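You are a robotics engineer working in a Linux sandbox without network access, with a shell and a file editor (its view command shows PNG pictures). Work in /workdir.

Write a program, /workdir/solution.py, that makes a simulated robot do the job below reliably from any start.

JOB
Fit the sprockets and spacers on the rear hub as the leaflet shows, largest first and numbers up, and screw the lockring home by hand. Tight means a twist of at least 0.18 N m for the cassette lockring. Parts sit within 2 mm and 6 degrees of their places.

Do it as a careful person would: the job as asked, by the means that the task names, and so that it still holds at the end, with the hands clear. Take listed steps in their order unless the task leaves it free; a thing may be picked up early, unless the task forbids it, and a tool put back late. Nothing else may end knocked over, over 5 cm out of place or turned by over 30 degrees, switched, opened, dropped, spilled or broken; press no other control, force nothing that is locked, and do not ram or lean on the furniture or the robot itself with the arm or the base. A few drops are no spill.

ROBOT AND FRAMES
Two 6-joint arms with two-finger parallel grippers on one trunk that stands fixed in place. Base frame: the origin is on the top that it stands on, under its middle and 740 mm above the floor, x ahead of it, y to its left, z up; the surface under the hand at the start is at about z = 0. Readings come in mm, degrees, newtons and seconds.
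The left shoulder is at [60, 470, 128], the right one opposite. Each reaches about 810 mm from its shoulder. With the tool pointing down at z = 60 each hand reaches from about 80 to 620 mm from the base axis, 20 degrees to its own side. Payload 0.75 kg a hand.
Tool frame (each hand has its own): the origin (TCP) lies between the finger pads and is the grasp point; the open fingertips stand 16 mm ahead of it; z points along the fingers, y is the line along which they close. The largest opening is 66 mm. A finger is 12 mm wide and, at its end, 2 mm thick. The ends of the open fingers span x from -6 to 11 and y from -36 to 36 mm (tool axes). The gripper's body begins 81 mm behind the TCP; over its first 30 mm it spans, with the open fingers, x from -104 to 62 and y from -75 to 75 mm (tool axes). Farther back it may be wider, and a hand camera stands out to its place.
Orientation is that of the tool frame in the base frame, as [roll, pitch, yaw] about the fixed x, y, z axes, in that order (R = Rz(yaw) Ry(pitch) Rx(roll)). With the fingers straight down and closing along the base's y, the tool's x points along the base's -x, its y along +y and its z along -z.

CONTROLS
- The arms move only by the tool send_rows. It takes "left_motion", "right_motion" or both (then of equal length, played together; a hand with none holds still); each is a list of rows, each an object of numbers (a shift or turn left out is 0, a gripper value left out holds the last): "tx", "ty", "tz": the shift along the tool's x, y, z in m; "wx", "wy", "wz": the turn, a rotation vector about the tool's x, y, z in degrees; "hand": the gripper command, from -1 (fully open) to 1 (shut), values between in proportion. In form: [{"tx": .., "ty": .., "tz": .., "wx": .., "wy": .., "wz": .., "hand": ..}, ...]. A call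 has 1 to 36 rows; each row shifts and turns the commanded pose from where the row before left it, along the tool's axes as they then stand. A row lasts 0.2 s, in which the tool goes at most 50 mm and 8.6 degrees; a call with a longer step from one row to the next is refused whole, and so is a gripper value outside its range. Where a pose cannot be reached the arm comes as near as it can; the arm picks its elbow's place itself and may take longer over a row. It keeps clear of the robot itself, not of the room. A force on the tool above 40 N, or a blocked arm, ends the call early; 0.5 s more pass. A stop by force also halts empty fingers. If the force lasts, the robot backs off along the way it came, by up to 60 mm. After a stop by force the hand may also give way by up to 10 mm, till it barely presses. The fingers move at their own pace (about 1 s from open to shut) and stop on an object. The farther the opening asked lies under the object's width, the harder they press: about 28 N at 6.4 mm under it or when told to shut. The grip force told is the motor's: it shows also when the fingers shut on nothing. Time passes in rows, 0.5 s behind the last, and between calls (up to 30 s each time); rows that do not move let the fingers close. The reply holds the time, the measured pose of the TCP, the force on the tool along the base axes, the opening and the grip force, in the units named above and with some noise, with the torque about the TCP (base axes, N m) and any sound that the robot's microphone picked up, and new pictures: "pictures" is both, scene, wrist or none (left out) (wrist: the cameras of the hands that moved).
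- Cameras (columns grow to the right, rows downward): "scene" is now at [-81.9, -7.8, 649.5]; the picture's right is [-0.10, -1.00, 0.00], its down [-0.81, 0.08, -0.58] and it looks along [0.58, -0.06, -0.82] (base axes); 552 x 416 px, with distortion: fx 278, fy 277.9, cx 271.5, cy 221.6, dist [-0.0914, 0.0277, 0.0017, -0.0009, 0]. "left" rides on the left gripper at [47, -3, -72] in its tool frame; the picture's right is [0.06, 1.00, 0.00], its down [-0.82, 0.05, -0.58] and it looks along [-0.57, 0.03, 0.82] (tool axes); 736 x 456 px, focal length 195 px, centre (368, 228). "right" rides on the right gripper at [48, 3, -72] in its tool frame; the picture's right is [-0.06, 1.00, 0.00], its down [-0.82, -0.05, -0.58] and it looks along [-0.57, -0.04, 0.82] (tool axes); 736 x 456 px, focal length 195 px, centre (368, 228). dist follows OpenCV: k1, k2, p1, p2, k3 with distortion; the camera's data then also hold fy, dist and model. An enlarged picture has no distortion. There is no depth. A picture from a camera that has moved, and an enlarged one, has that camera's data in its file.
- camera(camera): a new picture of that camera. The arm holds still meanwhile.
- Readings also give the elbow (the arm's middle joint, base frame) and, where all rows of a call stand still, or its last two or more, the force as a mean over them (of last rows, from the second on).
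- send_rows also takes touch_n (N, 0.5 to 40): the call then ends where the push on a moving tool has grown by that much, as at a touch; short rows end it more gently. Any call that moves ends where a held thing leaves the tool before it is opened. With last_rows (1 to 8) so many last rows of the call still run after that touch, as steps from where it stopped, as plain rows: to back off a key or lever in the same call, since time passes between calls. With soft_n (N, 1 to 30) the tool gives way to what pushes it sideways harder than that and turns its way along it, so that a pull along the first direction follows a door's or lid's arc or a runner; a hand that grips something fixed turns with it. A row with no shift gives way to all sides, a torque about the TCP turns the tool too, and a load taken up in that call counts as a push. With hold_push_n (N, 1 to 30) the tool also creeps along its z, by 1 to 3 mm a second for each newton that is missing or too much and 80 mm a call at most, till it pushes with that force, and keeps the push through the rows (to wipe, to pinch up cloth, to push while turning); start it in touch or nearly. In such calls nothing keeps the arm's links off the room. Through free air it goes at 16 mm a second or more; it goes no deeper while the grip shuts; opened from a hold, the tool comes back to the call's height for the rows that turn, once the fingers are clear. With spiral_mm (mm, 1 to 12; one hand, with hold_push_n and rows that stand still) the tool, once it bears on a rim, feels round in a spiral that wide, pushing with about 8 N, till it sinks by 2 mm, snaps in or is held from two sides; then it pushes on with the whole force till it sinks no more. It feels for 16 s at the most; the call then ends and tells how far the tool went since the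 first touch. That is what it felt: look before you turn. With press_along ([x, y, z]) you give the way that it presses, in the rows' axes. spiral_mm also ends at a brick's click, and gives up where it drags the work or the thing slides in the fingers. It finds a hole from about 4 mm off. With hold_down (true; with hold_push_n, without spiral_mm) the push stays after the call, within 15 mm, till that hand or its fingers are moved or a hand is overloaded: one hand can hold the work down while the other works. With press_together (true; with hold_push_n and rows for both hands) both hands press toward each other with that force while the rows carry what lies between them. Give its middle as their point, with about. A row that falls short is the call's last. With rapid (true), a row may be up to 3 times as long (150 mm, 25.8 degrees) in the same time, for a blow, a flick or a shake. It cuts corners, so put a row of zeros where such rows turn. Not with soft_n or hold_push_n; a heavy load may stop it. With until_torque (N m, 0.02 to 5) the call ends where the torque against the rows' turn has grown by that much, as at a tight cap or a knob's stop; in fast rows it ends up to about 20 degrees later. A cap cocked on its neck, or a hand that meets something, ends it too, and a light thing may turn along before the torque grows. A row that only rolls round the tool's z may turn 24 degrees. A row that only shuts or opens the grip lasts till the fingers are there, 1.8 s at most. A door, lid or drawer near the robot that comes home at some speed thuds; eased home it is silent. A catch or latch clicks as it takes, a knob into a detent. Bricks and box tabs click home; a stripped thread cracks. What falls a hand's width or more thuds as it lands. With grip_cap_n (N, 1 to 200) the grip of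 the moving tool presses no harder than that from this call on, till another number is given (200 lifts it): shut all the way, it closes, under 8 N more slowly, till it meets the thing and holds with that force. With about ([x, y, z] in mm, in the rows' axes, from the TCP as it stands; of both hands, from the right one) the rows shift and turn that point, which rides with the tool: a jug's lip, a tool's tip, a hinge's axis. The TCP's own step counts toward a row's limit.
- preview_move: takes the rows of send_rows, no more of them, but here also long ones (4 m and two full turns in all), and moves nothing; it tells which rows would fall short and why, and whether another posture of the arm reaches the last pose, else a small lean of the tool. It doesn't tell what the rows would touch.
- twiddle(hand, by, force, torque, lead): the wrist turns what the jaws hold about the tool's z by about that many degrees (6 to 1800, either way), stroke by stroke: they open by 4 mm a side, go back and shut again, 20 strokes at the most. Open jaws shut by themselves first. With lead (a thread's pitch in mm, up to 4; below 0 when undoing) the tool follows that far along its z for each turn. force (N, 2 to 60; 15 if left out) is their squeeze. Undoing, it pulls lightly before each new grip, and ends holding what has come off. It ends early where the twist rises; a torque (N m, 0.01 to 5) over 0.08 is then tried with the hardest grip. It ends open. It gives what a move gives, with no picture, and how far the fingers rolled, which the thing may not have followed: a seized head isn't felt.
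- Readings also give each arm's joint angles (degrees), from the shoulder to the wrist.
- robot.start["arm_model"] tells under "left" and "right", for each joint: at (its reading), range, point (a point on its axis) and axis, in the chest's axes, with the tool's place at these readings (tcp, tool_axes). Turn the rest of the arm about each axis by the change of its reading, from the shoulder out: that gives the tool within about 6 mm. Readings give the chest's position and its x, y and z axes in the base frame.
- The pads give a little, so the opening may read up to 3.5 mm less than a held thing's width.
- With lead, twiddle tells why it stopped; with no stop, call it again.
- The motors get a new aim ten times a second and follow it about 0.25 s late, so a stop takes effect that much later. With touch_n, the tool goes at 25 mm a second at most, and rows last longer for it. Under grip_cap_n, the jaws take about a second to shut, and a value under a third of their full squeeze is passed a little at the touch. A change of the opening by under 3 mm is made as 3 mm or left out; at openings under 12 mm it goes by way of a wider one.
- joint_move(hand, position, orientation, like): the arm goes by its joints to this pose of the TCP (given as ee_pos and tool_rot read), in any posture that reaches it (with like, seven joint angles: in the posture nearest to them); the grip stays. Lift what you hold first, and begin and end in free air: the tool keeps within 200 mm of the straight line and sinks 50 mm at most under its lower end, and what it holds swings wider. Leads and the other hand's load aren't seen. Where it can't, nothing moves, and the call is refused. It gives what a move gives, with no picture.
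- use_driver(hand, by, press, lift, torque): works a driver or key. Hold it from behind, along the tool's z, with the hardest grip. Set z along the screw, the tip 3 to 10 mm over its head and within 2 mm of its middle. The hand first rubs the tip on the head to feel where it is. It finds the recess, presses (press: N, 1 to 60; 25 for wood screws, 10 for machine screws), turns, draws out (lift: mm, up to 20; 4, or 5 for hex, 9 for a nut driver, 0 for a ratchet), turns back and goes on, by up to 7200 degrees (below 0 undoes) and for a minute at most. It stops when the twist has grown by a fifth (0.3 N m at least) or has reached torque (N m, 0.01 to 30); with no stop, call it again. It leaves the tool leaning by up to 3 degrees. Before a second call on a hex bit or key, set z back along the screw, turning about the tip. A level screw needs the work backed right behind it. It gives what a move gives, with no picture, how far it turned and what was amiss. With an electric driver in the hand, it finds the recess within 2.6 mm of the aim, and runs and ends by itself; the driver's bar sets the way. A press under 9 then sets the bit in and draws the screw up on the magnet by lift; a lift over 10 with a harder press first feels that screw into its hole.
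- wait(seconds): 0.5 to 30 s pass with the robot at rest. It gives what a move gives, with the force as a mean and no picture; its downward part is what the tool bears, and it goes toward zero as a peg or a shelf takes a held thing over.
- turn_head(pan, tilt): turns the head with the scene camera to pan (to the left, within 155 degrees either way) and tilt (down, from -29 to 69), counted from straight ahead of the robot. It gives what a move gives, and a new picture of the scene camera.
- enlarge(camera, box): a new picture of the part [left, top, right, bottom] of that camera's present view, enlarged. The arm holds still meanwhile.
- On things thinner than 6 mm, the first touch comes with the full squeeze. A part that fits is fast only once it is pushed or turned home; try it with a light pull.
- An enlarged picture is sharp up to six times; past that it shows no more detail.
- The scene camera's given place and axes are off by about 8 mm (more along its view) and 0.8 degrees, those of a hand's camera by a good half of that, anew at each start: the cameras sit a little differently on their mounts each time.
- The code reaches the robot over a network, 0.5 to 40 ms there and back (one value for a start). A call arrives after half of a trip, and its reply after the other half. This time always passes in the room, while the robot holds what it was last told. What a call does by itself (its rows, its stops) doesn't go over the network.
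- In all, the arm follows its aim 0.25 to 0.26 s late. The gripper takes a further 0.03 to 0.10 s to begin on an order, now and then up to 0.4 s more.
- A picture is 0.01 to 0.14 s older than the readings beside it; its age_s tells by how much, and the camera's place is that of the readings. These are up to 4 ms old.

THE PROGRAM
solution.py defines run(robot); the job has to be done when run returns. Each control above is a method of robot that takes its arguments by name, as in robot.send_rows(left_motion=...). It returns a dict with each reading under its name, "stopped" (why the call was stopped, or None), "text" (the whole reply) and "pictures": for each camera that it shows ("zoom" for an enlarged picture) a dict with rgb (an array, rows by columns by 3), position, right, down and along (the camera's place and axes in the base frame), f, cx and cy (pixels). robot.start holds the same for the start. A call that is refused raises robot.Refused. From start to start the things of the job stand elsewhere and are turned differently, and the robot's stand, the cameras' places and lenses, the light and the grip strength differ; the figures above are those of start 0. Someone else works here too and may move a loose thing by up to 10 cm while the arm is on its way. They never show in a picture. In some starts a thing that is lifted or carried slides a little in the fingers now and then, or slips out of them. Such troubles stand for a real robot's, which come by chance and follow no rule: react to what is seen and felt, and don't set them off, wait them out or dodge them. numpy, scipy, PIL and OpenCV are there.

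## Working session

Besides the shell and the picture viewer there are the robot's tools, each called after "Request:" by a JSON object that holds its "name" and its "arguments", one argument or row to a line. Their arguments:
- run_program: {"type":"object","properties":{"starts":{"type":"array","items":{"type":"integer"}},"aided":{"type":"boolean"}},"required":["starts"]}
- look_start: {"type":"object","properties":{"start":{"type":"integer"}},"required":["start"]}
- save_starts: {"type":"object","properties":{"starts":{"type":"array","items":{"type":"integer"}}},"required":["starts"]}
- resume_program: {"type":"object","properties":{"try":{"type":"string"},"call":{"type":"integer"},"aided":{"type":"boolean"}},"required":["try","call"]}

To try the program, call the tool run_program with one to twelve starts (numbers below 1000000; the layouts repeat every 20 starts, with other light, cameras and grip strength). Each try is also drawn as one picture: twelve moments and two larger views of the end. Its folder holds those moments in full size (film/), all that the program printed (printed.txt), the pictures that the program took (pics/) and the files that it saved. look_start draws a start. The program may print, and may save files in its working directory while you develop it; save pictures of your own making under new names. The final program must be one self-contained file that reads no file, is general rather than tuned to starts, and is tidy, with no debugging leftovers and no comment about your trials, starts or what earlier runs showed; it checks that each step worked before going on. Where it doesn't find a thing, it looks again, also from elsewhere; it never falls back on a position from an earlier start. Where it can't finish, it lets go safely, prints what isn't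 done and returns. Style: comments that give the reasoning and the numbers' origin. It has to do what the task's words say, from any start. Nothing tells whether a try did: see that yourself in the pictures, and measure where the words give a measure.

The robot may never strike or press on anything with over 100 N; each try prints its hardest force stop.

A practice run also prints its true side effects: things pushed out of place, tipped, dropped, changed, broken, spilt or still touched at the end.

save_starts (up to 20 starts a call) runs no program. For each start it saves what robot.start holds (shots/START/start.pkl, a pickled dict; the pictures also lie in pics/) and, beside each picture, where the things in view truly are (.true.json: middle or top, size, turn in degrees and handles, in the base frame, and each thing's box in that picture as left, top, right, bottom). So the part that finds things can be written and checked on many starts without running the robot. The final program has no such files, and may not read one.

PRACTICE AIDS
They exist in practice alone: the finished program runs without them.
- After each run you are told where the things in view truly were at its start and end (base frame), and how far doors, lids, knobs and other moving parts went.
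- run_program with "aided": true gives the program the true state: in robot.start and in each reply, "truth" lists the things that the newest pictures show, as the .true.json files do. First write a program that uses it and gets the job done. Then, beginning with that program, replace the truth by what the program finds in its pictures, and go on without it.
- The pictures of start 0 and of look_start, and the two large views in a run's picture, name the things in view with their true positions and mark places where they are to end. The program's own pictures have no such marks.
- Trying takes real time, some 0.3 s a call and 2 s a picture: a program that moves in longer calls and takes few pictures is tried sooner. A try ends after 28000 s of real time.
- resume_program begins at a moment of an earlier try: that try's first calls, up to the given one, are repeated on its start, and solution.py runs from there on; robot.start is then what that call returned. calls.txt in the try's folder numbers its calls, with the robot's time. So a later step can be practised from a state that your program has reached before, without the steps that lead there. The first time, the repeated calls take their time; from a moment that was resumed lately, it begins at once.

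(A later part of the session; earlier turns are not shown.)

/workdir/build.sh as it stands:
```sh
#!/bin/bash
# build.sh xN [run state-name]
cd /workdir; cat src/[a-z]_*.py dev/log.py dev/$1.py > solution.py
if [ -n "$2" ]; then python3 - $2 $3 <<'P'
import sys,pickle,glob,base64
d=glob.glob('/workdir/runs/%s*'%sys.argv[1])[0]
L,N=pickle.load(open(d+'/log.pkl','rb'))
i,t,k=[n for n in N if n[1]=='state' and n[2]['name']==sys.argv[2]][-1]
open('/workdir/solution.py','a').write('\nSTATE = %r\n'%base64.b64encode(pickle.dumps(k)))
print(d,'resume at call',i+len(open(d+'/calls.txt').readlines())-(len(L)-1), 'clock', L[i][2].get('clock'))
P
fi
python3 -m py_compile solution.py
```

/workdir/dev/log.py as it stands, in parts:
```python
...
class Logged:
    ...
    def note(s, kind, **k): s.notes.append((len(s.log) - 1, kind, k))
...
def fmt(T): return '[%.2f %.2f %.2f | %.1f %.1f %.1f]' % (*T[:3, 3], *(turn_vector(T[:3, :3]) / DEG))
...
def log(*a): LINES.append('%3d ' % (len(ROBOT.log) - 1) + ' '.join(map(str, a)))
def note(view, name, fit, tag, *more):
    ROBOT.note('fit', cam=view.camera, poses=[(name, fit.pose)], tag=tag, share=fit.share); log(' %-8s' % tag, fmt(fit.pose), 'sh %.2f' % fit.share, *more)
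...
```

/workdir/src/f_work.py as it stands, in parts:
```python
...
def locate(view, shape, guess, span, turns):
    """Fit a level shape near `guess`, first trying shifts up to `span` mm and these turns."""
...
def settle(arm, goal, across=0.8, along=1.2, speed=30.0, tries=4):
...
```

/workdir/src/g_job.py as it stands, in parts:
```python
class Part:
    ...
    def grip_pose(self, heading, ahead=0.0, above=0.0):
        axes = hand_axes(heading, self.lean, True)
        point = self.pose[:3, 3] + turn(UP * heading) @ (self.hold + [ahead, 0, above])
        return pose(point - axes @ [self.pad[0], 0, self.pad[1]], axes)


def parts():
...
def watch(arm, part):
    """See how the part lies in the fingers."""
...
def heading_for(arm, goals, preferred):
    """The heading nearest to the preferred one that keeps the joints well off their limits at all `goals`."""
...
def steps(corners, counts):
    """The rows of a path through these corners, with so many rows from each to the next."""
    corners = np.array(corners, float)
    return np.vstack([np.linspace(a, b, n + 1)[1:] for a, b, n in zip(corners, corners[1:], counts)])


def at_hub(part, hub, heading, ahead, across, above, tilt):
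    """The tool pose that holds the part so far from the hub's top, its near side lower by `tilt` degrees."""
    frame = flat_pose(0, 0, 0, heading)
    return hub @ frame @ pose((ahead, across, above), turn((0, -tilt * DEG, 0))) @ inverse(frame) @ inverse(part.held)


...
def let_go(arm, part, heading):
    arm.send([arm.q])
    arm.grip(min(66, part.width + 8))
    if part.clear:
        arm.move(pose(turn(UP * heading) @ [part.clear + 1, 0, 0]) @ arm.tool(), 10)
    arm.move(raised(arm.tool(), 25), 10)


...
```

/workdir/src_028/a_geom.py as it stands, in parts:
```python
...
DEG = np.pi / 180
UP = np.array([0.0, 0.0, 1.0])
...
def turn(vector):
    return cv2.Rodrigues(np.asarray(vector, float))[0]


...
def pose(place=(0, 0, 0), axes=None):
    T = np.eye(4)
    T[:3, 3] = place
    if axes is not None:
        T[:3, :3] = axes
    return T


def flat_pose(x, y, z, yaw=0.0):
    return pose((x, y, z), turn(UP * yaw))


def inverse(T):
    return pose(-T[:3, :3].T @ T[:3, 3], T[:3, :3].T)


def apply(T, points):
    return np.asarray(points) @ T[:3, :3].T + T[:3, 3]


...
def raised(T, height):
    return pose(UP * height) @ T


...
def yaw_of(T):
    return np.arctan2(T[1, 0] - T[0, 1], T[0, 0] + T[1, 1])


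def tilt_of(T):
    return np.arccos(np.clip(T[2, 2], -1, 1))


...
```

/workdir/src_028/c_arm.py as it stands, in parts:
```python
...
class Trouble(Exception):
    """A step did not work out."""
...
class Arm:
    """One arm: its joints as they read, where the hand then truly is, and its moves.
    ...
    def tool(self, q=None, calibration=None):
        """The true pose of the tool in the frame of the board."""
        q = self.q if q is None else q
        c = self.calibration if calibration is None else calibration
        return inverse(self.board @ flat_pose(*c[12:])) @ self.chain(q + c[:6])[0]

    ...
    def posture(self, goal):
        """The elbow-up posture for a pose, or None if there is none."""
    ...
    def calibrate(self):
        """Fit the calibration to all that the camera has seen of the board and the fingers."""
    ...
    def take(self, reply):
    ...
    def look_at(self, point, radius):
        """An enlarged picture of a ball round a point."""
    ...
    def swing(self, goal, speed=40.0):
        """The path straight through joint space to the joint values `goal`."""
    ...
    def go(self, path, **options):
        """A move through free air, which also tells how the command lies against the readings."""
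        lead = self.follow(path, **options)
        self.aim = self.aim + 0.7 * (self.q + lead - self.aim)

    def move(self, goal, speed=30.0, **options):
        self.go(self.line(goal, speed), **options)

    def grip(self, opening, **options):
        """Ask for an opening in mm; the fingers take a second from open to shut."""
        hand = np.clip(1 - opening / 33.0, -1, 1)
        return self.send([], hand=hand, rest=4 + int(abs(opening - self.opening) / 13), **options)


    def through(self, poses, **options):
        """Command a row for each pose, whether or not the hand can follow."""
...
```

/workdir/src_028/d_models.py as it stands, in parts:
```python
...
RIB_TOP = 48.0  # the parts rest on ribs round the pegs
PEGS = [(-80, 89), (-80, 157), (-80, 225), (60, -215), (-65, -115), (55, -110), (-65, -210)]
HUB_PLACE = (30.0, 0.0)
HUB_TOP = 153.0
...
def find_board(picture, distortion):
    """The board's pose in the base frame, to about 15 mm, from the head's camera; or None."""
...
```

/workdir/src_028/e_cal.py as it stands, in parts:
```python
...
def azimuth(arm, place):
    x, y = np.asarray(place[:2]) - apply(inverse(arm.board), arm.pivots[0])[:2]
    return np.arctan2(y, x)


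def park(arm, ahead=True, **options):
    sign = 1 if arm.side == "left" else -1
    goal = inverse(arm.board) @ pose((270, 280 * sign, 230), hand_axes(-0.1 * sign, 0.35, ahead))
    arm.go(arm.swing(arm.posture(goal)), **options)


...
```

```bash
cd /workdir && sed -n 52,100p dev/x8.py | cut -c1-240; echo ......; sed -n 55,100p dev/x10.py | cut -c1-240; echo ....; sed -n 56,100p dev/x11.py | cut -c1-240; for r in 013 014 015 016; do echo == $r; head -c 1800 runs/${r}_start4/printed.txt; done
```

```text
    print(' SEATED', fmt(f.pose), part.seat, '%.2f' % f.share); robot.note('fit', cam=v.camera, poses=[(part.name, f.pose), ('hub', g.pose)])
    a.move(raised(a.tool(), 25))
    if f.pose[2, 3] > part.seat + 3: raise Trouble('not seated')
    return flat_pose(*g.pose[:2, 3], HUB_TOP) if g.share > .4 else hub
def experiment(robot):
    (L, R), k = robot.restore(); a = R
    a.take(robot.wait(seconds=0.5))
    part = parts()[2]; part.pose = flat_pose(60.4, -215.2, RIB_TOP)
    heading = azimuth(a, HUB_PLACE) - 33 * DEG; F = flat_pose(60.4, -215.2, 48, heading)
    def show(tag): print('  %-7s' % tag, apply(inverse(F) @ a.tool(), [(px, 0, pz), (8.3, 0, 16), (-1.7, 0, 16)]).ravel(), a.force, a.opening, a.reply['right_gripper_force'])
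    def seen():
        v = a.look_at(part.pose[:3, 3], 45); f = best_fit(v, part.shape, part.pose, spread(3, 6), scattered(part.pose, spread(2, 3), 1000) @ part.pose)
        robot.note('fit', cam=v.camera, poses=[('17', f.pose)]); print('     disc', fmt(inverse(F) @ f.pose @ flat_pose(0, 0, 0, heading)), '%.2f' % f.share)
    first = True
    for lean, depth, dd in ((14, 14, 5), (14, 9, 7), (25, 11, 6), (14, 5, 9)):
        print('TEST', lean, depth)
        pz = 16 - depth; px = 8.3 + depth * 0.2
        part.lean = lean * DEG; part.pad = (px, pz)
        def G(d, z=1): part.hold = np.array([-d, 0, z]); return part.grip_pose(heading)
        if first: a.go(a.swing(a.posture(G(19, 140)))); first = False
        a.move(G(19, 30)); settle(a, G(19, depth + 10), .7, 3); settle(a, G(19), 1, 1.5, 10, 2); show('down')
        a.through([G(d) for d in np.linspace(18, dd, 8)]); show('pressed'); seen()
        a.grip(0); show('shut'); seen()
        T = a.tool()
        a.through([pose(F[:3, :3] @ [-s, 0, 0]) @ T for s in (0.7, 1.4)]); show('back'); seen()
        a.take(robot.wait(seconds=2)); show('waited')
        a.grip(66); a.through([G(d) for d in np.linspace(12, 19, 4)]); a.move(G(19, 30), 10)
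......
    return flat_pose(*g.pose[:2, 3], HUB_TOP) if g.share > .4 else hub
def experiment(robot):
    (L, R), k = robot.restore(); a = R
    a.take(robot.wait(seconds=0.5))
    part = parts()[2]; part.pose = flat_pose(60.4, -215.2, RIB_TOP)
    base = azimuth(a, HUB_PLACE) - 33 * DEG
    def seen():
        v = a.look_at(part.pose[:3, 3], 45); f = best_fit(v, part.shape, part.pose, spread(3, 6), scattered(part.pose, spread(2, 3), 1000) @ part.pose)
        robot.note('fit', cam=v.camera, poses=[('17', f.pose)]); return f
    first = True
    for lean, depth, dd in ((33, 18, 0), (33, 22, -2), (33, 25, -3)):
      for off in (0, -5, -10):
        heading = base + off * DEG; F = flat_pose(0, 0, 0, heading)
        pz = 16 - depth; px = -1.7 - depth * 0.355
        part.lean = lean * DEG; part.pad = (px, pz)
        def G(d, z=1): part.hold = np.array([d, 0, z]); return part.grip_pose(heading)
        if first: a.go(a.swing(a.posture(G(13, 140)))); a.move(G(13, 30)); settle(a, G(13, 20), .7, 3); first = False
        settle(a, G(13), 1, 1.5, 10, 2)
        a.through([G(d) for d in np.linspace(12, dd, 8)])
        def rel():
            f = seen(); M = inverse(f.pose) @ a.tool(); p = apply(M, (px, 0, pz)); h = np.arctan2(M[1, 1], M[0, 1]) + np.pi / 2
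            q = turn(UP * -h) @ p
            part.pose = flat_pose(*f.pose[:2, 3], RIB_TOP, yaw_of(f.pose))
            return 'h %.1f d %.1f e %.1f z %.1f tilt %.1f op %.1f F %.0f sh %.2f|' % (h / DEG, q[0], q[1], q[2], tilt_of(f.pose) / DEG, a.opening, a.force @ F[:3, 0], f.share)
        s = rel(); a.grip(0); s += ' shut %.1f' % a.opening
        T = a.tool()
        for b in np.arange(1, 5, .6):
            a.through([pose(F[:3, :3] @ [b, 0, 0]) @ T])
            moved = (a.tool()[:3, 3] - T[:3, 3]) @ F[:3, 0]
            if moved > 1.0: break
        s += ' back %.1f op %.1f' % (moved, a.opening)
        a.take(robot.wait(seconds=3)); print(depth, off, s, rel())
        a.grip(66); a.through([G(d) for d in np.linspace(5, 13, 4)])
....
def experiment(robot):
    if 'STATE' in globals(): (L, R), k = robot.restore()
    else:
        m, board = find_board(robot.start['pictures']['scene'], robot.start['pictures']['scene']['dist'])
        L, R = Arm(robot, 'left'), Arm(robot, 'right'); k = {}
        for a in (L, R): a.board = board; park(a, False)
        calibrate(L)
    robot.keep('cal', (L, R)); a = L
    a.take(robot.wait(seconds=0.5))
    part = Part('lock', SHAPES['lock'], 20, 0, 'left', (0, 16), (0, 0, 10), 39, 0, 0); part.pose = flat_pose(-82, 0, 30)
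    heading = azimuth(a, HUB_PLACE)
    def G(p, up=0, lean=0): return pose(np.array(p) + UP * up, hand_axes(heading, lean * DEG, False)) @ pose((0, 0, -16))
    a.go(a.swing(a.posture(G((-82, 0, 150)))), hand=-0.6)
    a.move(G((-82, 0, 40), 25))
    v = a.look_at((-82, 0, 40), 30); f = locate(v, part.shape, part.pose, 4, (0,)); robot.note('fit', cam=v.camera, poses=[('lock', f.pose)])
    print('located', fmt(f.pose), f.share); c = f.pose[:3, 3] * [1, 1, 0] + [0, 0, 40]
    settle(a, G(c, 10), .7, 3); settle(a, G(c), 1, 1.2, 10, 2); a.grip(0)
    held, v = held_fit(robot, a, part, inverse(a.tool()) @ flat_pose(c[0], c[1], 30), 'gripped')
    a.move(raised(a.tool(), 25), 10); a.move(G(c, 135, 10))
    held, v = held_fit(robot, a, part, held, 'lifted'); print('held', fmt(held))
    hub = flat_pose(*HUB_PLACE, HUB_TOP)
    a.move(G((30, 0, 175), 0, 8)); robot.enlarge(camera='scene', box=[200, 140, 330, 240])
    v = a.look_at(hub[:3, 3], 35)
    def show(tag, r=None):
        r = r or a.reply
        print(tag, fmt(a.tool() @ held), a.force, r['left_moment'], a.opening, r['left_joint angles'][3], r['left_joint angles'][-1], [(t['centre'], t['yaw'], t['tilt']) for t in r.get('truth') or [] if 'lockring' in t['name']])
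    a.move(G((30, 0, 163), 4)); settle(a, G((30, 0, 163), 3), .4, 1.5, 10); show('hover')
    a.through([G((30, 0, 163), z) for z in (2, 0, -2, -4, -6)]); show('down')
    held, v = held_fit(robot, a, part, held, 'down'); show('seen', robot.log[-1][2] if 'left_moment' in robot.log[-1][2] else None)
    robot.keep('down', (L, R))
    for i in range(4):
        r = robot.twiddle(hand='left', by=720, force=15, torque=0.25, lead=1.06); a.take(r)
        print(r['text'][:60], '...', r['text'][-330:]); show('twiddled'); r = robot.enlarge(camera='left', box=[268, 100, 468, 300]); print([(t['centre'], t['yaw'], t['tilt']) for t in r.get('truth') or [] if 'lockring' in t['name']])
== 013
located [-64.79 -114.27 49.40 | -0.0 0.1 0.0] 197 0.9516908212560387
   settle [-0.11 -0.19 -1.6 ]
   settle [0.56 0.43 0.18]
grip 61.8 32.8 [-69.96 -118.81 58.79 | -155.6 -57.6 -38.7] [-0.7 -0.1  6.4]
gripped [-64.75 -114.14 48.95 | 0.1 -0.1 0.0] 178 0.9222797927461139
lifted [-64.68 -115.69 176.50 | -0.3 0.0 0.2] 154 0.7979274611398963 61.8
[1.64 0.18 12.33 | 155.8 57.5 38.4]
[1.63 0.16 12.29 | 155.5 57.3 38.3]
[1.70 0.21 12.25 | 155.6 57.5 39.6]
hub [29.97 -1.08 153.08 | 0.0 0.0 0.6] 21 0.21875
== 014
 seen [-1.00 -1.31 6.42 | -0.3 1.1 -0.1] hub [30.77 0.15 153.00 | -0.0 -0.0 -0.0] share 0.85 0.66 held [1.70 0.21 12.25 | 155.6 57.5 39.8]
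TARGET (0, 0)
  align [-1.26 -0.09 6.46 | -0.1 0.1 0.4]
  align [0.28 -0.62 4.48 | 0.1 0.1 -0.1]
  align [-0.19 -0.33 4.48 | 0.2 0.1 -0.3]
  down [-0.48 0.47 3.28 | 0.2 0.1 -0.2] [0.2 1.2 4.1] 0.59
  down [-0.48 0.46 2.88 | 0.2 0.1 -0.2] [0.5 1.2 2.2] 0.68
  down [-0.47 0.75 1.58 | 0.2 0.1 -0.2] [1.4 0.5 2. ] 0.68
  down [-0.27 0.86 1.09 | 0.2 0.1 -0.1] [0.4 0.6 2.5] 0.75
  down [-0.32 0.38 0.67 | -0.2 -0.2 -0.0] [-2.2 -6.3  1.2] 0.77
  down [-0.32 0.48 0.67 | -0.2 -0.2 -0.0] [-2.3 -7.1  3.4] 0.85
  down [-0.22 0.58 0.67 | -0.2 -0.2 -0.0] [-2.8 -7.   2.8] 0.93
  down [-0.21 0.77 0.57 | -0.3 -0.3 0.0] [-2.1 -4.   5. ] 0.97
  down [-0.20 0.75 0.57 | -0.3 -0.3 -0.0] [-3.6 -8.9  5.3] 1.04
  down [-0.12 0.75 0.56 | -0.4 -0.3 -0.0] [-3.7 -9.2  8. ] 1.09
  down [-0.11 0.84 0.56 | -0.4 -0.3 0.0] [ -4.2 -13.3   6.9] 1.15
  down [-0.10 0.82 0.56 | -0.5 -0.4 -0.0] [-3.3 -6.9  9.6] 1.21
  down [-0.10 0.92 0.56 | -0.5 -0.4 -0.0] [-2.8 -6.7 11.5] 1.30
  down [-0.31 0.91 0.45 | -0.6 -0.4 0.1] [ -4.1 -12.    8.9] 1.34
 seen [-0.49 0.56 0.76 | -0.8 -0.6 0.0] hub [30.85 0.62 153.01 | -0.0 -0.0 -0.0] share 0.88 0.57 held [1.70 0.21 12.21 | 155.6 57.4 39.4]
 seen [0.17 1.33 9.02 | -1.0 -0.8 -0.1] hub [30.89 0.24 153.01 | -0.0 -0.0 -0.1] share 0.82 0.66 held [1.68 0.19 12.23 | 155.6 57.4 39.1]
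TARGET (1, 0)
  align [0.65 2.90 7.17 | -0.1 -0.4 -0.1]
  align [1.45 0.30 1.58 | -0.1 -0.0 0.3]
  align [1.31 -0.43 1.66 | -0.3 0.1 0.2]
  down [0.83 0.42 2.18 | 0.1 0.1 0.2] [ 1.6  6.6 -1.3] -0.47
  down [0.61 0.22 2.27 | 0.0 0.2 0.2] [ 1.4  5.8 -1.5] -0.37
  down [0.62 0.43 2.58 | 0.1 0.1 0.1] [ 1.2  6.8 -0.6] -0.23
  down [0.62 -0.30 2.47 | -0.1 0.1 0.1] [ 0.8 == 015
 seen [-0.98 -1.32 6.34 | -0.3 1.0 -0.2] hub [30.91 0.23 153.01 | -0.0 -0.0 0.1] share 0.84 0.67
TARGET 0
  hover  [-2.85 0.01 6.94 | 0.0 -8.9 -0.2] [0.3 1.5 0.1] [-0.1  -0.13  0.36 -0.16 -0.23  0.08]
  down   [-1.85 -0.15 -0.09 | 0.0 -9.3 -0.2] [-0.9  0.5  5.5] [-0.16  0.75  0.49  0.18 -0.28 -0.24]
  slide  [-0.28 0.42 0.29 | 0.5 -9.1 -0.4] [ -6.2 -16.1   4.7] [-0.24  1.18 -0.33 -0.16 -0.37 -0.37]
  level  [0.71 0.05 -6.88 | 0.0 -0.0 0.1] [-2.5 -6.  -3. ] [-0.11  0.6  -0.65  0.11  0.51 -0.08]
  push   [1.55 0.63 -6.97 | -0.1 -0.2 0.1] [-0.1 -1.5  3.9] [ 0.11  0.45  0.83 -0.   -0.34  0.17]
 seen [0.26 0.28 -6.69 | 0.4 -0.8 -0.2] hub [31.18 1.33 152.99 | -0.0 -0.0 0.1] share 0.74 0.51
 seen [-0.64 0.55 8.25 | -0.3 -0.3 -0.2] hub [31.38 1.09 153.00 | -0.0 -0.0 -0.0] share 0.86 0.56
TARGET 1
  hover  [-2.17 1.19 4.77 | -0.1 -9.0 0.1] [2.5 9.6 0.7] [ 0.12 -0.63  0.31 -0.1  -0.1   0.12]
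  down   [-1.69 0.20 -0.12 | 0.2 -9.7 -0.3] [-0.5  0.8  6. ] [ 0.11  0.93  0.06  0.6   0.24 -0.72]
  slide  [-1.44 0.21 -0.18 | 0.2 -9.2 -0.4] [ -5.7 -15.8   5.3] [-0.31  1.38 -0.75  0.27 -0.3  -0.68]
  level  [0.15 -0.20 -5.82 | 0.1 -0.2 0.1] [-0.7 -4.7 -3. ] [-0.09  0.9  -0.95  0.16  0.67 -0.14]
  push   [0.08 -0.02 -7.51 | 0.3 -0.3 -0.1] [1.5 3.1 2.5] [ 0.13  0.69  0.13 -0.1   0.14 -0.15]
 seen [0.01 -0.18 -7.45 | 2.4 -1.9 -0.1] hub [31.12 1.15 153.00 | -0.0 -0.0 -0.1] share 0.72 0.54
 seen [-0.92 -1.51 8.06 | 2.2 -1.8 -0.5] hub [31.42 1.15 153.01 | -0.0 -0.0 0.0] share 0.84 0.68
TARGET -1
  hover  [-3.78 -1.03 5.23 | -0.0 -8.9 -0.1] [ 1.3  1.1 -0.1] [ 0.09  0.01  0.23 -0.09 -0.14 -0.01]
  down   [-1.99 -0.48 0.67 | 0.0 -9.2 -0.1] [-0.5  2.3  3.5] [-0.2   0.72  0.72 -0.02 -0.5   0.07]
  slide  [-1.67 0.04 -0.02 | 0.2 -9.2 -0.2] [ -6.2 -15.5   3.2] [-0.5   1.28 -0.6   0.32 -0.37 -0.62]
  le== 016
== cluster
 located [44.79 175.04 48.39 | -0.0 -0.1 0.0] 335 0.85
   settle [-1.04 -0.54 -0.67]
   settle [-0.79  0.88 -1.53]
   settle [-0.06  0.59 -0.81]
   settle [0.74 0.01 2.17]
   settle [ 0.64 -0.13  0.25]
 gripped  [44.60 175.28 48.93 | -0.0 -0.3 -0.5] share 0.20 open 27.5 moved [-0.19  0.24  0.93 -0.01 -0.27 -0.47]
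 lifted   [43.01 178.74 175.23 | 0.5 -0.1 -0.5] share 0.11 open 27.5 moved [-0.08  0.28 -0.19 -0.02 -0.38 -0.07]
 hover    [28.35 -1.07 163.57 | -4.4 -7.7 0.4] share 0.15 open 27.5 moved [-0.1  -0.04 -0.57 -0.62  0.63  0.26]
  hover  [-1.82 -1.94 7.89 | -0.2 -9.2 -0.2] [-0.2 -0.9  0.9]
  down   [-2.12 0.08 2.48 | 0.0 -9.5 -0.1] [-2.9  3.   9.9]
  slide  [-1.63 0.04 2.52 | -0.0 -9.6 -0.5] [-5.8 10.5  8.7]
  level  [0.40 -0.94 1.54 | -0.5 -0.8 -0.4] [-4.7  7.4  3.3]
  push   [0.73 -0.98 1.53 | -0.6 -1.0 -0.1] [ 0.9 -1.2 12.7]
 on       [30.12 -1.62 154.24 | -1.3 -0.8 0.1] share 0.09 open 27.5 moved [-0.14 -0.43 -0.3  -0.31 -0.15  0.22]
  hub [29.82 -1.82 153.00 | -0.0 0.0 -0.0] 0.21
 SEATED [30.00 -1.89 132.95 | -0.3 -0.1 0.2] 120 0.15
== spacer
 located [-80.11 85.57 47.74 | 0.1 -0.1 2.4] 67 0.47
   settle [-0.76 -0.16  0.71]
   settle [1.07 0.34 0.71]
   settle [ 0.77  0.46 -0.1 ]
   settle [ 0.51  0.48 -0.59]
   settle [ 1.01 -2.87  5.1 ]
   settle [-0.22 -0.54 -1.13]
 gripped  [-80.10 85.67 46.26 | -0.4 -0.6 2.4] share 0.15 open 32.5 moved [ 0.01  0.1  -1.74 -0.44 -0.63 -0.03]
Traceback (most recent call last):
  File "solution.py", line 809, in run
    try: experiment(r)
         ~~~~~~~~~~^^^
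  File "solution.py", line 875, in experiment
    held = pick(robot, a, part, heading)
  File "solution.py", line 834, in pick
    a.move(raised(a.tool(), 105))
    ~~~~~~^^^^^^^^^^^^^^^^^^^^^^^
  File "solution.py", line 535, in move
    self.go(self.line(g
```

```bash
cd /workdir && for r in 018_start0 019_start0 020_start0 021_start0 022_start0 023_start0; do echo == $r; grep -v "^   settle" runs/$r/printed.txt | tail -n 42 | cut -c1-190 | head -c 3800; done; sed -n 55,100p dev/x9.py | cut -c1-220
```

```text
== 018_start0
  down   [-2.29 -0.32 0.94 | -0.3 -9.6 -0.0] [ 2.2 -5.2  1.6]
  slide  [-1.53 -0.10 0.40 | -0.3 -9.1 -0.4] [-8.6 12.6 -0.9]
  level  [-0.01 -0.74 -2.00 | -0.1 -0.3 -0.3] [-6.6  9.1 -4. ]
  push   [0.14 -0.87 -5.43 | -0.0 -0.3 -0.1] [ 2.1 -4.   3.3]
 on       [29.50 -0.51 148.10 | -0.4 1.6 -0.2] share 0.75 open 27.7 moved [-0.41  0.02  0.46 -0.23  1.81 -0.08]
  hub [28.53 -0.78 153.00 | -0.0 0.0 -0.0] 0.38
 SEATED [29.70 -0.96 123.32 | -0.0 0.1 -0.2] 122 0.74
== spacer
 located [-79.87 90.11 47.80 | -0.0 0.1 0.0] 138 0.96
 gripped  [-79.83 89.93 48.00 | -1.6 1.0 -0.1] share 0.74 open 40.3 moved [ 0.09 -0.28  0.06 -1.56  1.04 -0.1 ]
 lifted   [-78.70 89.54 174.85 | -2.2 14.4 -2.1] share 0.76 open 40.3 moved [ 0.68  0.15 -0.17 -0.72 13.34 -1.56]
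 hover    [27.59 0.32 164.61 | -2.1 -24.6 -0.4] share 0.72 open 40.3 moved [ -0.96  -0.07   0.42   0.43 -15.61  -0.91]
  hub [29.45 0.18 153.01 | 0.0 0.0 -0.0] 0.59
  hover  [-1.80 0.22 5.05 | 0.2 -8.8 -0.2] [-2.9  6.7 -0.8]
  down   [-1.74 -0.30 -1.55 | -0.0 -9.2 -0.2] [ 0.8 -0.7  4.2]
  slide  [-0.51 -0.05 -4.55 | 0.1 -9.0 -0.1] [-2.9  6.3 -0.4]
  level  [-0.28 -0.37 -6.20 | 0.2 0.2 -0.3] [-5.6  9.1 -2.6]
  push   [-0.35 -0.70 -8.40 | 0.1 0.2 -0.2] [ 2.  -3.8  2.7]
 on       [29.51 -0.47 144.04 | 0.0 -1.0 -0.3] share 0.58 open 40.3 moved [ 0.07 -0.01 -0.43 -0.06 -1.18 -0.01]
  hub [28.98 -0.31 153.01 | 0.0 0.0 0.1] 0.42
 SEATED [29.44 -0.33 134.48 | -0.1 -0.7 0.0] 134 0.67
== 17
 located [60.42 -215.23 48.94 | 0.1 -0.3 -0.1] 221 0.98
 gripped  [61.92 -214.63 49.61 | -0.3 -0.5 1.3] share 0.97 open 60.8 moved [ 1.54  0.58  1.49 -0.31 -0.57  1.39]
Traceback (most recent call last):
  File "solution.py", line 825, in run
    try: experiment(r)
         ~~~~~~~~~~^^^
  File "solution.py", line 899, in experiment
    held = pick(robot, a, part, heading)
  File "solution.py", line 850, in pick
    a.move(raised(a.tool(), 25), 10)
    ~~~~~~^^^^^^^^^^^^^^^^^^^^^^^^^^
  File "solution.py", line 533, in move
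    self.go(self.line(goal, speed), **options)
    ~~~~~~~^^^^^^^^^^^^^^^^^^^^^^^^^^^^^^^^^^^
  File "solution.py", line 529, in go
    lead = self.follow(path, **options)
  File "solution.py", line 500, in follow
    raise Trouble("the %s arm was stopped: %s" % (self.side, stopped))
<run_path>.Trouble: the right arm was stopped: stopped in row 4 (right hand): the held thing left the tool; the commanded pose is now the measured one

== 019_start0
TEST 14 14
  down    [-18.54   0.84   1.54 -17.89   0.88 -12.72 -27.6    0.84 -15.12] [0.8 0.9 2.6] 66.1 0.1
  pressed [ -6.91   0.69   0.69  -6.33   0.69 -13.58 -16.05   0.76 -15.94] [-6.  -4.2  2.4] 66.1 0.1
     disc [1.09 0.66 0.86 | -0.0 -0.3 1.2] 0.93
  shut    [ -6.64   0.56   0.79  -6.06   0.56 -13.48 -15.77   0.63 -15.84] [-5.6 -4.8  3.6] 64.7 27.8
     disc [1.19 0.54 0.90 | -0.1 -0.4 1.1] 0.93
  back    [ -6.82   0.46   0.75  -6.19   0.46 -13.51 -15.9    0.55 -15.9 ] [5.9 4.1 1.9] 64.7 27.5
     disc [0.90 0.65 0.84 | 0.0 -0.3 1.0] 0.93
  waited  [ -7.13   0.51   0.65  -6.5    0.51 -13.61 -16.21   0.58 -16.01] [6.  4.8 1.3] 65.0 27.9
TEST 14 9
  down    [-19.3    0.7    0.36 -18.84   0.71  -8.81 -28.54   0.69 -11.25] [1.9 1.6 3. ] 66.1 0.1
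  pressed [ -9.26   0.53  -0.81  -8.85   0.52  -9.98 -18.56   0.56 -12.38] [-4.3 -3.5  0.8] 66.1 0.1
     disc [1.18 0.79 0.62 | -0.0 -0.3 2.6] 0.94
  shut    [-10.15   0.47  -1.27  -9.81   0.48 -10.45 -19.54   0.54 -12.77] [-6.9 -5.1  2.4] 63.3 25.3
     disc [1.48 -0.02 1.34 | -1.2 -0.5 4.7] 0.93
  back    [-11.14   0.67  -1.44 -10.78   0.7  -10.62 -20.5    0.83 -12.96] [ 4.7  3.3 -0.4] 62.7 24.6
     disc [1.53 0.45 1.44 | -1.9 -0.8 5.5] 0.95
  waited  [-11.68   0.72  -1.55 -11.32   0.74 -10.72 -21.04   0.85 -13.06] [ 3.5  3.6 -0.7] 62.4 23.0
TEST 25 11
  down    [-18.16   1.39   1.47 -15.47   1.38  -9.42 -24.52   1.38 -13.67] [1.2 1.1 4.1] 66.1 0.1
  pressed [ -6.87  -0.07  -0.62  -4.2   -0.06 -11.51 -13.26  -0.09 -15.75] [-5.4 -4.5 -0.2] 66.1 0.1
     disc [1.59 0.33 0.96 | -0.1 -0.4 6.1] 0.94
  shut    [ -7.56   0.08  -0.77  -4.99   0.09 -11.69 -14.09   0.06 -15.85] [-6.7 -3.9  2.3] 64.1 24.3
     disc [1.47 -0.14 1.45 | -1.2 -0.3 7.2] 0.95
  back    [ -9.25  -0.18  -0.75  -6.66  -0.17 -11.66 -15.75  -0.24 -15.83] [ 3.9  2.5 -0.4] 61.9 24.2
     disc [1.43 0.03 3.09 | -2.6 0.1 8.3] 0.97
  waited  [ -9.47  -0.19  -0.75  -6.89  -0.18 -11.66 -15.97  -0.24 -15.83] [ 2.7  0.9 -0.9] 61.9 24.1
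TEST 14 5
  down    [-19.53   0.05   0.97 -19.31   0.06  -4.12 -29.03   0.07  -6.5 ] [0.8 0.1 3. ] 66.1 0.1
  pressed [-10.99   0.36  -0.63 -10.77   0.37  -5.73 -20.49   0.4   -8.1 ] [-6.1 -4.8 -0.2] 66.1 0.0
     disc [1.36 0.52 0.83 | -0.1 -0.3 9.4] 0.94
  shut    [-10.59   0.32  -0.72 -10.37   0.33  -5.81 -20.08   0.36  -8.2 ] [-2.8 -1.1  2.9] 64.7 24.6
     disc [1.38 0.50 0.82 | -0.1 -0.3 9.5] 0.95
  back    [-10.72   0.28  -0.69 -10.46   0.3   -5.78 -20.16   0.33  -8.24] [5.3 5.1 0.8] 64.7 25.3
     disc [1.37 0.55 0.77 | 0.1 -0.3 9.5] 0.95
  waited  [-11.09   0.2   -0.72 -10.84   0.22  -5.81 -20.53   0.24  -8.25] [3.1 2.2 0. ] 64.7 24.9
== 020_start0
14 0 h 24.3 d 7.7 e -0.1 z -0.4 tilt 0.3 op 66.1 | shut 64.7 back 2.3 op 64.7 h 24.3 d 7.6 e -0.1 z -0.3 tilt 0.2 op 64.7 |
14 4 h 26.5 d 7.6 e 0.0 z -0.4 tilt 0.2 op 66.1 | shut 64.7 back 1.4 op 64.7 h 26.4 d 7.5 e -0.0 z -0.4 tilt 0.2 op 64.7 |
Traceback (most recent call last):
  File "solution.py", line 825, in run
    try: experiment(r)
         ~~~~~~~~~~^^^
  File "solution.py", line 901, in experiment
    settle(a, G(19), 1, 1.5, 10, 2)
    ~~~~~~^^^^^^^^^^^^^^^^^^^^^^^^^
  File "solution.py", line 745, in settle
    arm.move(goal, speed)
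    ~~~~~~~~^^^^^^^^^^^^^
  File "solution.py", line 533, in move
    self.go(self.line(goal, speed), **options)
            ~~~~~~~~~^^^^^^^^^^^^^
  File "solution.py", line 514, in line
    raise Trouble("the %s arm cannot reach that far" % self.side)
<run_path>.Trouble: the right arm cannot reach that far

== 021_start0
14 -4 h 18.2 d 7.3 e -0.2 z -0.3 tilt 0.3 op 66.1 | shut 65.0 back 1.1 op 64.7 h 17.7 d 7.4 e -0.2 z -0.5 tilt 0.0 op 64.7 |
14 -8 h 6.7 d 8.9 e 0.2 z -0.5 tilt 0.3 op 66.1 | shut 63.8 back 1.0 op 63.6 h 4.2 d 9.2 e -0.1 z -0.9 tilt 0.7 op 63.6 |
14 -12 h 10.1 d 7.5 e 0.1 z -0.3 tilt 0.4 op 66.1 | shut 65.0 back 2.1 op 64.7 h 11.4 d 8.3 e -0.3 z -0.8 tilt 0.7 op 64.1 |
14 -16 h -1.8 d 9.6 e 0.8 z -0.3 tilt 0.4 op 66.1 | shut 63.8 back 1.0 op 63.6 h -2.5 d 9.3 e -0.2 z -0.5 tilt 0.2 op 63.6 |
14 -20 h 3.8 d 8.5 e 0.4 z -0.2 tilt 0.4 op 66.1 | shut 64.4 back 1.4 op 63.8 h 4.5 d 8.9 e -0.3 z -0.8 tilt 0.9 op 63.6 |
14 -24 h -1.8 d 7.0 e -0.1 z -0.4 tilt 0.4 op 66.1 | shut 65.0 back 1.5 op 65.0 h -1.9 d 6.8 e -0.2 z -0.4 tilt 0.5 op 65.0 |
14 -28 h -4.2 d 8.1 e -0.3 z -0.2 tilt 0.4 op 66.1 | shut 63.8 back 1.3 op 63.3 h -6.9 d 9.5 e -0.1 z -1.0 tilt 0.9 op 63.3 |
6 -4 h 16.6 d 11.8 e -0.3 z -1.5 tilt 0.3 op 66.1 | shut 65.0 back 1.1 op 65.0 h 16.6 d 11.7 e -0.3 z -1.5 tilt 0.3 op 65.0 |
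6 -8 h 11.7 d 11.9 e -0.2 z -1.4 tilt 0.4 op 66.1 | shut 63.8 back 1.1 op 62.7 h 13.1 d 14.6 e -0.2 z -1.7 tilt 0.3 op 62.2 |
6 -12 h 6.5 d 11.6 e -0.1 z -1.1 tilt 0.3 op 66.1 | shut 65.0 back 1.1 op 65.0 h 6.5 d 11.4 e -0.1 z -1.1 tilt 0.4 op 65.0 |
6 -16 h -0.1 d 11.8 e -0.2 z -0.9 tilt 0.3 op 66.1 | shut 64.7 back 1.4 op 63.3 h -0.4 d 13.7 e -0.2 z -1.3 tilt 0.5 op 63.0 |
6 -20 h -7.7 d 11.8 e -0.1 z 0.1 tilt 0.3 op 66.1 | shut 65.0 back 1.2 op 65.0 h -7.8 d 11.6 e -0.2 z 0.1 tilt 0.3 op 65.0 |
6 -24 h -12.8 d 12.3 e -0.2 z 1.3 tilt 0.4 op 66.1 | shut 64.7 back 3.7 op 61.3 h -13.5 d 16.3 e -0.2 z 0.9 tilt 0.5 op 61.0 |
6 -28 h -18.7 d 11.9 e -0.1 z -1.3 tilt 0.4 op 66.1 | shut 64.4 back 11.7 op 46.2 h -23.5 d 25.5 e -0.5 z -3.4 tilt 5.2 op 46.2 |
== 022_start0
18 0 h 23.4 d 5.3 e 0.0 z 1.9 tilt 1.1 op 66.1 F 10 sh 0.90| shut 65.2 back 1.9 op 65.2 h 23.3 d 5.1 e 0.0 z 1.9 tilt 1.5 op 65.2 F -2 sh 0.94|
18 -5 h 16.2 d 5.4 e -0.0 z 2.3 tilt 0.3 op 66.1 F 8 sh 0.93| shut 65.0 back 1.2 op 65.0 h 16.2 d 5.1 e -0.0 z 2.3 tilt 0.8 op 65.0 F -3 sh 0.91|
18 -10 h 2.6 d 5.3 e -0.0 z 1.6 tilt 1.2 op 66.1 F 9 sh 0.92| shut 65.0 back 1.4 op 65.0 h 2.5 d 5.2 e 0.0 z 1.7 tilt 1.2 op 65.0 F -3 sh 0.93|
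22 0 h 18.7 d 2.7 e 0.1 z 4.2 tilt 1.5 op 66.1 F 8 sh 0.70| shut 65.0 back 1.7 op 65.0 h 18.6 d 2.5 e 0.1 z 4.3 tilt 1.7 op 65.0 F -4 sh 0.70|
22 -5 h 16.8 d 3.5 e -0.0 z 1.7 tilt 1.9 op 66.1 F 9 sh 0.70| shut 65.0 back 1.9 op 65.0 h 16.8 d 3.4 e 0.0 z 1.7 tilt 1.5 op 65.0 F -3 sh 0.66|
22 -10 h 5.0 d 4.0 e -0.1 z 2.3 tilt 0.5 op 66.1 F 9 sh 0.70| shut 65.0 back 1.7 op 65.0 h 5.0 d 3.9 e -0.1 z 2.3 tilt 0.6 op 65.0 F -2 sh 0.69|
25 0 h 20.1 d 1.3 e -0.3 z 2.7 tilt 1.1 op 66.1 F 7 sh 0.69| shut 64.7 back 1.7 op 64.7 h 20.1 d 1.3 e -0.1 z 2.8 tilt 0.6 op 64.7 F -4 sh 0.66|
25 -5 h 8.1 d 0.9 e -0.1 z 0.6 tilt 0.4 op 66.1 F 9 sh 0.67| shut 64.7 back 1.2 op 64.7 h 8.2 d 0.7 e -0.1 z 0.7 tilt 0.6 op 64.7 F -2 sh 0.66|
25 -10 h 11.2 d -0.4 e -0.2 z 1.1 tilt 0.3 op 66.1 F 7 sh 0.84| shut 65.0 back 1.1 op 65.0 h 11.1 d -0.5 e -0.2 z 1.1 tilt 0.3 op 65.0 F -4 sh 0.83|
== 023_start0
  hub [29.55 -0.12 153.02 | 0.0 -0.0 -0.0] 0.66
  hover  [-3.01 -0.08 6.11 | 0.2 -9.0 -0.0] [0.7 1.8 2.8]
  down   [-1.51 0.19 -0.61 | 0.1 -9.4 -0.1] [-0.1  1.   8. ]
  slide  [-0.63 0.18 -0.40 | 0.4 -9.2 -0.0] [ -6.6 -11.6   2.8]
  level  [0.44 0.51 -0.85 | 0.3 -0.3 -0.5] [-4.5 -5.5  4.9]
  push   [0.53 0.47 -0.85 | 0.3 -0.3 -0.4] [1.1 2.6 8.1]
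 on       [29.78 0.33 152.14 | -0.1 -0.3 -0.3] share 0.75 open 53.8 moved [ 0.04  0.    0.15 -0.49 -0.17  0.01]
 hover    [27.49 -1.15 158.53 | 3.5 -7.8 -0.1] share 0.85 open 53.8 moved [-0.04  0.01 -0.12  0.23  0.09 -0.03]
  hub [29.51 0.31 153.03 | 0.0 -0.0 -0.0] 0.74
  hover  [-2.49 0.17 4.70 | -0.3 -8.9 0.3] [4.9 9.1 1. ]
  down   [-2.58 0.21 -0.26 | 0.3 -9.3 0.2] [1.5 2.6 3.3]
  slide  [-0.48 0.20 -0.55 | 0.3 -9.3 0.0] [-3.4 -8.   0. ]
  level  [0.34 0.22 -0.70 | 0.3 -0.2 0.2] [-3.9 -6.9 -1.9]
  push   [0.47 0.30 -0.97 | 0.3 -0.3 0.2] [1.1 4.  7.7]
 on       [29.58 0.43 152.20 | 0.5 -0.3 0.3] share 0.72 open 53.8 moved [ 0.05 -0.01  0.12  0.09 -0.06  0.03]
 hover    [28.80 -2.04 165.19 | 3.8 -8.2 -0.1] share 0.76 open 53.8 moved [-0.04  0.01 -0.16  0.05  0.15 -0.02]
  hub [29.43 0.39 153.03 | 0.0 -0.0 0.1] 0.69
  hover  [-1.52 -1.21 9.83 | 0.1 -9.4 -0.2] [2.1 2.  0.6]
  down   [-2.86 0.96 0.26 | 0.2 -9.3 0.1] [0.4 0.9 2.7]
  slide  [-1.16 0.09 -0.32 | 0.2 -9.4 0.1] [-5.1 -8.8  2.3]
  level  [0.04 0.61 -0.16 | 0.3 -0.7 0.5] [-4.1 -8.7  0.8]
  push   [0.14 0.50 -0.18 | 0.3 -0.6 0.2] [1.3 4.6 5.7]
 on       [29.35 0.45 153.10 | 0.7 -0.5 0.3] share 0.74 open 53.8 moved [ 0.03 -0.02  0.1   0.18  0.05  0.04]
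 hover    [25.94 -0.18 159.67 | 3.3 -8.3 0.4] share 0.82 open 53.8 moved [-0.06  0.01 -0.06 -0.17 -0.15  0.01]
  hub [29.44 0.20 153.02 | -0.0 -0.0 -0.1] 0.79
  hover  [-2.96 0.94 5.66 | -0.0 -9.2 0.2] [4.3 9.4 0.5]
  down   [-2.35 -0.10 -0.59 | 0.3 -9.2 0.1] [1.  5.  4.7]
  slide  [-0.89 0.16 -0.20 | 0.1 -9.1 0.1] [-4.8 -8.3  0.5]
  level  [0.68 -0.00 -0.90 | 0.3 -0.2 0.2] [ -4.1 -10.4  -0.9]
  push   [0.64 -0.03 -1.15 | 0.4 -0.4 0.1] [1.4 5.8 7. ]
 on       [30.13 0.04 152.06 | 0.4 0.0 0.1] share 0.78 open 53.8 moved [ 0.05 -0.01  0.08  0.    0.21 -0.03]
Traceback (most recent call last):
  File "solution.py", line 825, in run
    try: experiment(r)
         ~~~~~~~~~~^^^
  File "solution.py", line 905, in experiment
    hub = thread(robot, a, part, held, hub)
  File "solution.py", line 875, in thread
    else: raise Trouble('not on')
          ^^^^^^^^^^^^^^^^^^^^^^^
<run_path>.Trouble: not on

    return flat_pose(*g.pose[:2, 3], HUB_TOP) if g.share > .4 else hub

def experiment(robot):
    (L, R), k = robot.restore(); a = R
    a.take(robot.wait(seconds=0.5))
    part = parts()[2]; part.pose = flat_pose(60.4, -215.2, RIB_TOP)
    base = azimuth(a, HUB_PLACE) - 33 * DEG
    def seen():
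        v = a.look_at(part.pose[:3, 3], 45); f = best_fit(v, part.shape, part.pose, spread(3, 6), scattered(part.pose, spread(2, 3), 1000) @ part.pose)
        robot.note('fit', cam=v.camera, poses=[('17', f.pose)]); return f
    first = True
    for depth, dd in ((14, 5), (6, 9)):
      for off in (-4, -8, -12, -16, -20, -24, -28):
        heading = base + off * DEG; F = flat_pose(0, 0, 0, heading)
        pz = 16 - depth; px = 8.3 + depth * 0.2
        part.lean = 12 * DEG; part.pad = (px, pz)
        def G(d, z=1): part.hold = np.array([-d, 0, z]); return part.grip_pose(heading)
        if first: a.go(a.swing(a.posture(G(19, 140)))); a.move(G(19, 30)); settle(a, G(19, depth + 10), .7, 3); first = False
        settle(a, G(19), 1, 1.5, 10, 2)
        a.through([G(d) for d in np.linspace(18, dd, 8)])
        def rel():
            f = seen(); M = inverse(f.pose) @ a.tool(); p = apply(M, (px, 0, pz)); h = np.arctan2(M[1, 1], M[0, 1]) + np.pi / 2
            q = turn(UP * -h) @ p
            part.pose = flat_pose(*f.pose[:2, 3], RIB_TOP, yaw_of(f.pose))
            return 'h %.1f d %.1f e %.1f z %.1f tilt %.1f op %.1f |' % (h / DEG, -q[0], q[1], q[2], tilt_of(f.pose) / DEG, a.opening)
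        s = rel(); a.grip(0); s += ' shut %.1f' % a.opening
        T = a.tool()
        for b in np.arange(1, 5, .6):
            a.through([pose(F[:3, :3] @ [-b, 0, 0]) @ T])
            moved = (T[:3, 3] - a.tool()[:3, 3]) @ F[:3, 0]
            if moved > 1.0: break
        s += ' back %.1f op %.1f' % (moved, a.opening)
        a.take(robot.wait(seconds=3)); print(depth, off, s, rel())
        a.grip(66); a.through([G(d) for d in np.linspace(12, 19, 4)])
```

```bash
cd /workdir && cat > dev/x16.py <<'E'
def experiment(robot):
    _, board = find_board(robot.start['pictures']['scene'], robot.start['pictures']['scene']['dist'])
    arms = {side: Arm(robot, side) for side in ("right", "left")}
    for arm in arms.values():
        arm.board = board
        park(arm, False)
    rng = np.random.default_rng(int(abs(robot.start['left_ee_pos'][0]) * 10))
    part = parts()[2]; arm = arms['right']; calibrate(arm); park(arm)
    hub = flat_pose(*HUB_PLACE, HUB_TOP)
    def over_hub(heading):
        part.held = inverse(part.grip_pose(heading)) @ flat_pose(*part.pose[:3, 3])
        return [at_hub(part, hub, heading, 0, 0, above, tilt) for above, tilt in ((-7, 0), (24, 9))]
    heading = heading_for(arm, lambda h: [part.grip_pose(h, 0, a) for a in (0, 130)] + over_hub(h), azimuth(arm, HUB_PLACE) - 36 * DEG)
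    F = turn(UP * heading)
    arm.go(arm.swing(arm.posture(part.grip_pose(heading, 0, 130))), hand=-1)
    combos = [(z, d) for z in (-3.5, -2, -0.5) for d in (-1, -2.5, -4)] * 2
    for z, d in rng.permutation(combos):
        arm.move(part.grip_pose(heading, 0, 28))
        view = arm.look_at(part.pose[:3, 3], part.radius + 10)
        fit = locate(view, part.shape, part.pose, 4, np.arange(-9, 10, 3)); note(view, part.name, fit, 'located')
        if fit.share < 0.5: raise Trouble('lost')
        part.pose = flat_pose(*fit.pose[:2, 3], RIB_TOP, yaw_of(fit.pose))
        peg = flat_pose(*PEGS[3], RIB_TOP)
        def pad(): return (apply(arm.tool(), (-8.4, 0, -3)) - peg[:3, 3] - UP) @ F
        part.pose, seen = flat_pose(*(0.5 * (part.pose + peg))[:3, 3], yaw_of(part.pose)), part.pose
        settle(arm, part.grip_pose(heading, 7, 20), 0.7, 3)
        settle(arm, part.grip_pose(heading, 7, z), 1.0, 1.2, 10); p0 = pad()
        arm.through([part.grip_pose(heading, a, z) for a in np.linspace(6, d, 8)]); p1 = pad(); f = arm.force @ F[:, 0]
        arm.grip(0); p2 = pad(); o1 = arm.opening
        part.held = inverse(arm.tool()) @ pose(F @ [-1.2, 0, 0]) @ seen
        watch(arm, part); T1 = arm.tool() @ part.held; h1 = part.held
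        try:
            arm.move(pose(F @ [1, 0, 0]) @ raised(arm.tool(), 9), 10); arm.take(robot.wait(seconds=2)); o2 = arm.opening
            watch(arm, part)
            log('RES %.1f %.1f' % (z, d), p0, p1, p2, 'F %.0f op %.1f %.1f lift %.1f tilt %.1f' % (f, o1, o2, T1[2, 3] - 48, tilt_of(T1) / DEG), fmt(inverse(h1) @ part.held), 'pad', apply(inverse(arm.tool() @ part.held), apply(arm.tool(), (-8.4, 0, -3))) @ F)
            settle(arm, raised(peg, 8) @ inverse(part.held), 0.5, 3, 10)
            arm.through([flat_pose(*p) @ peg @ inverse(part.held)
                 for p in steps([(0, 0, 8), (0, 0, 1), (1, 0, 0), (0, 1, 0), (-1, 0, -1), (0, -1, -1), (0, 0, -1)], [5, 2, 2, 2, 2, 2])])
        except Trouble as e: log('RES %.1f %.1f' % (z, d), p0, p1, p2, 'op %.1f' % o1, str(e)[:80])
        let_go(arm, part, heading); part.pose = peg
E
./build.sh x16
```

```text
(no output)
```

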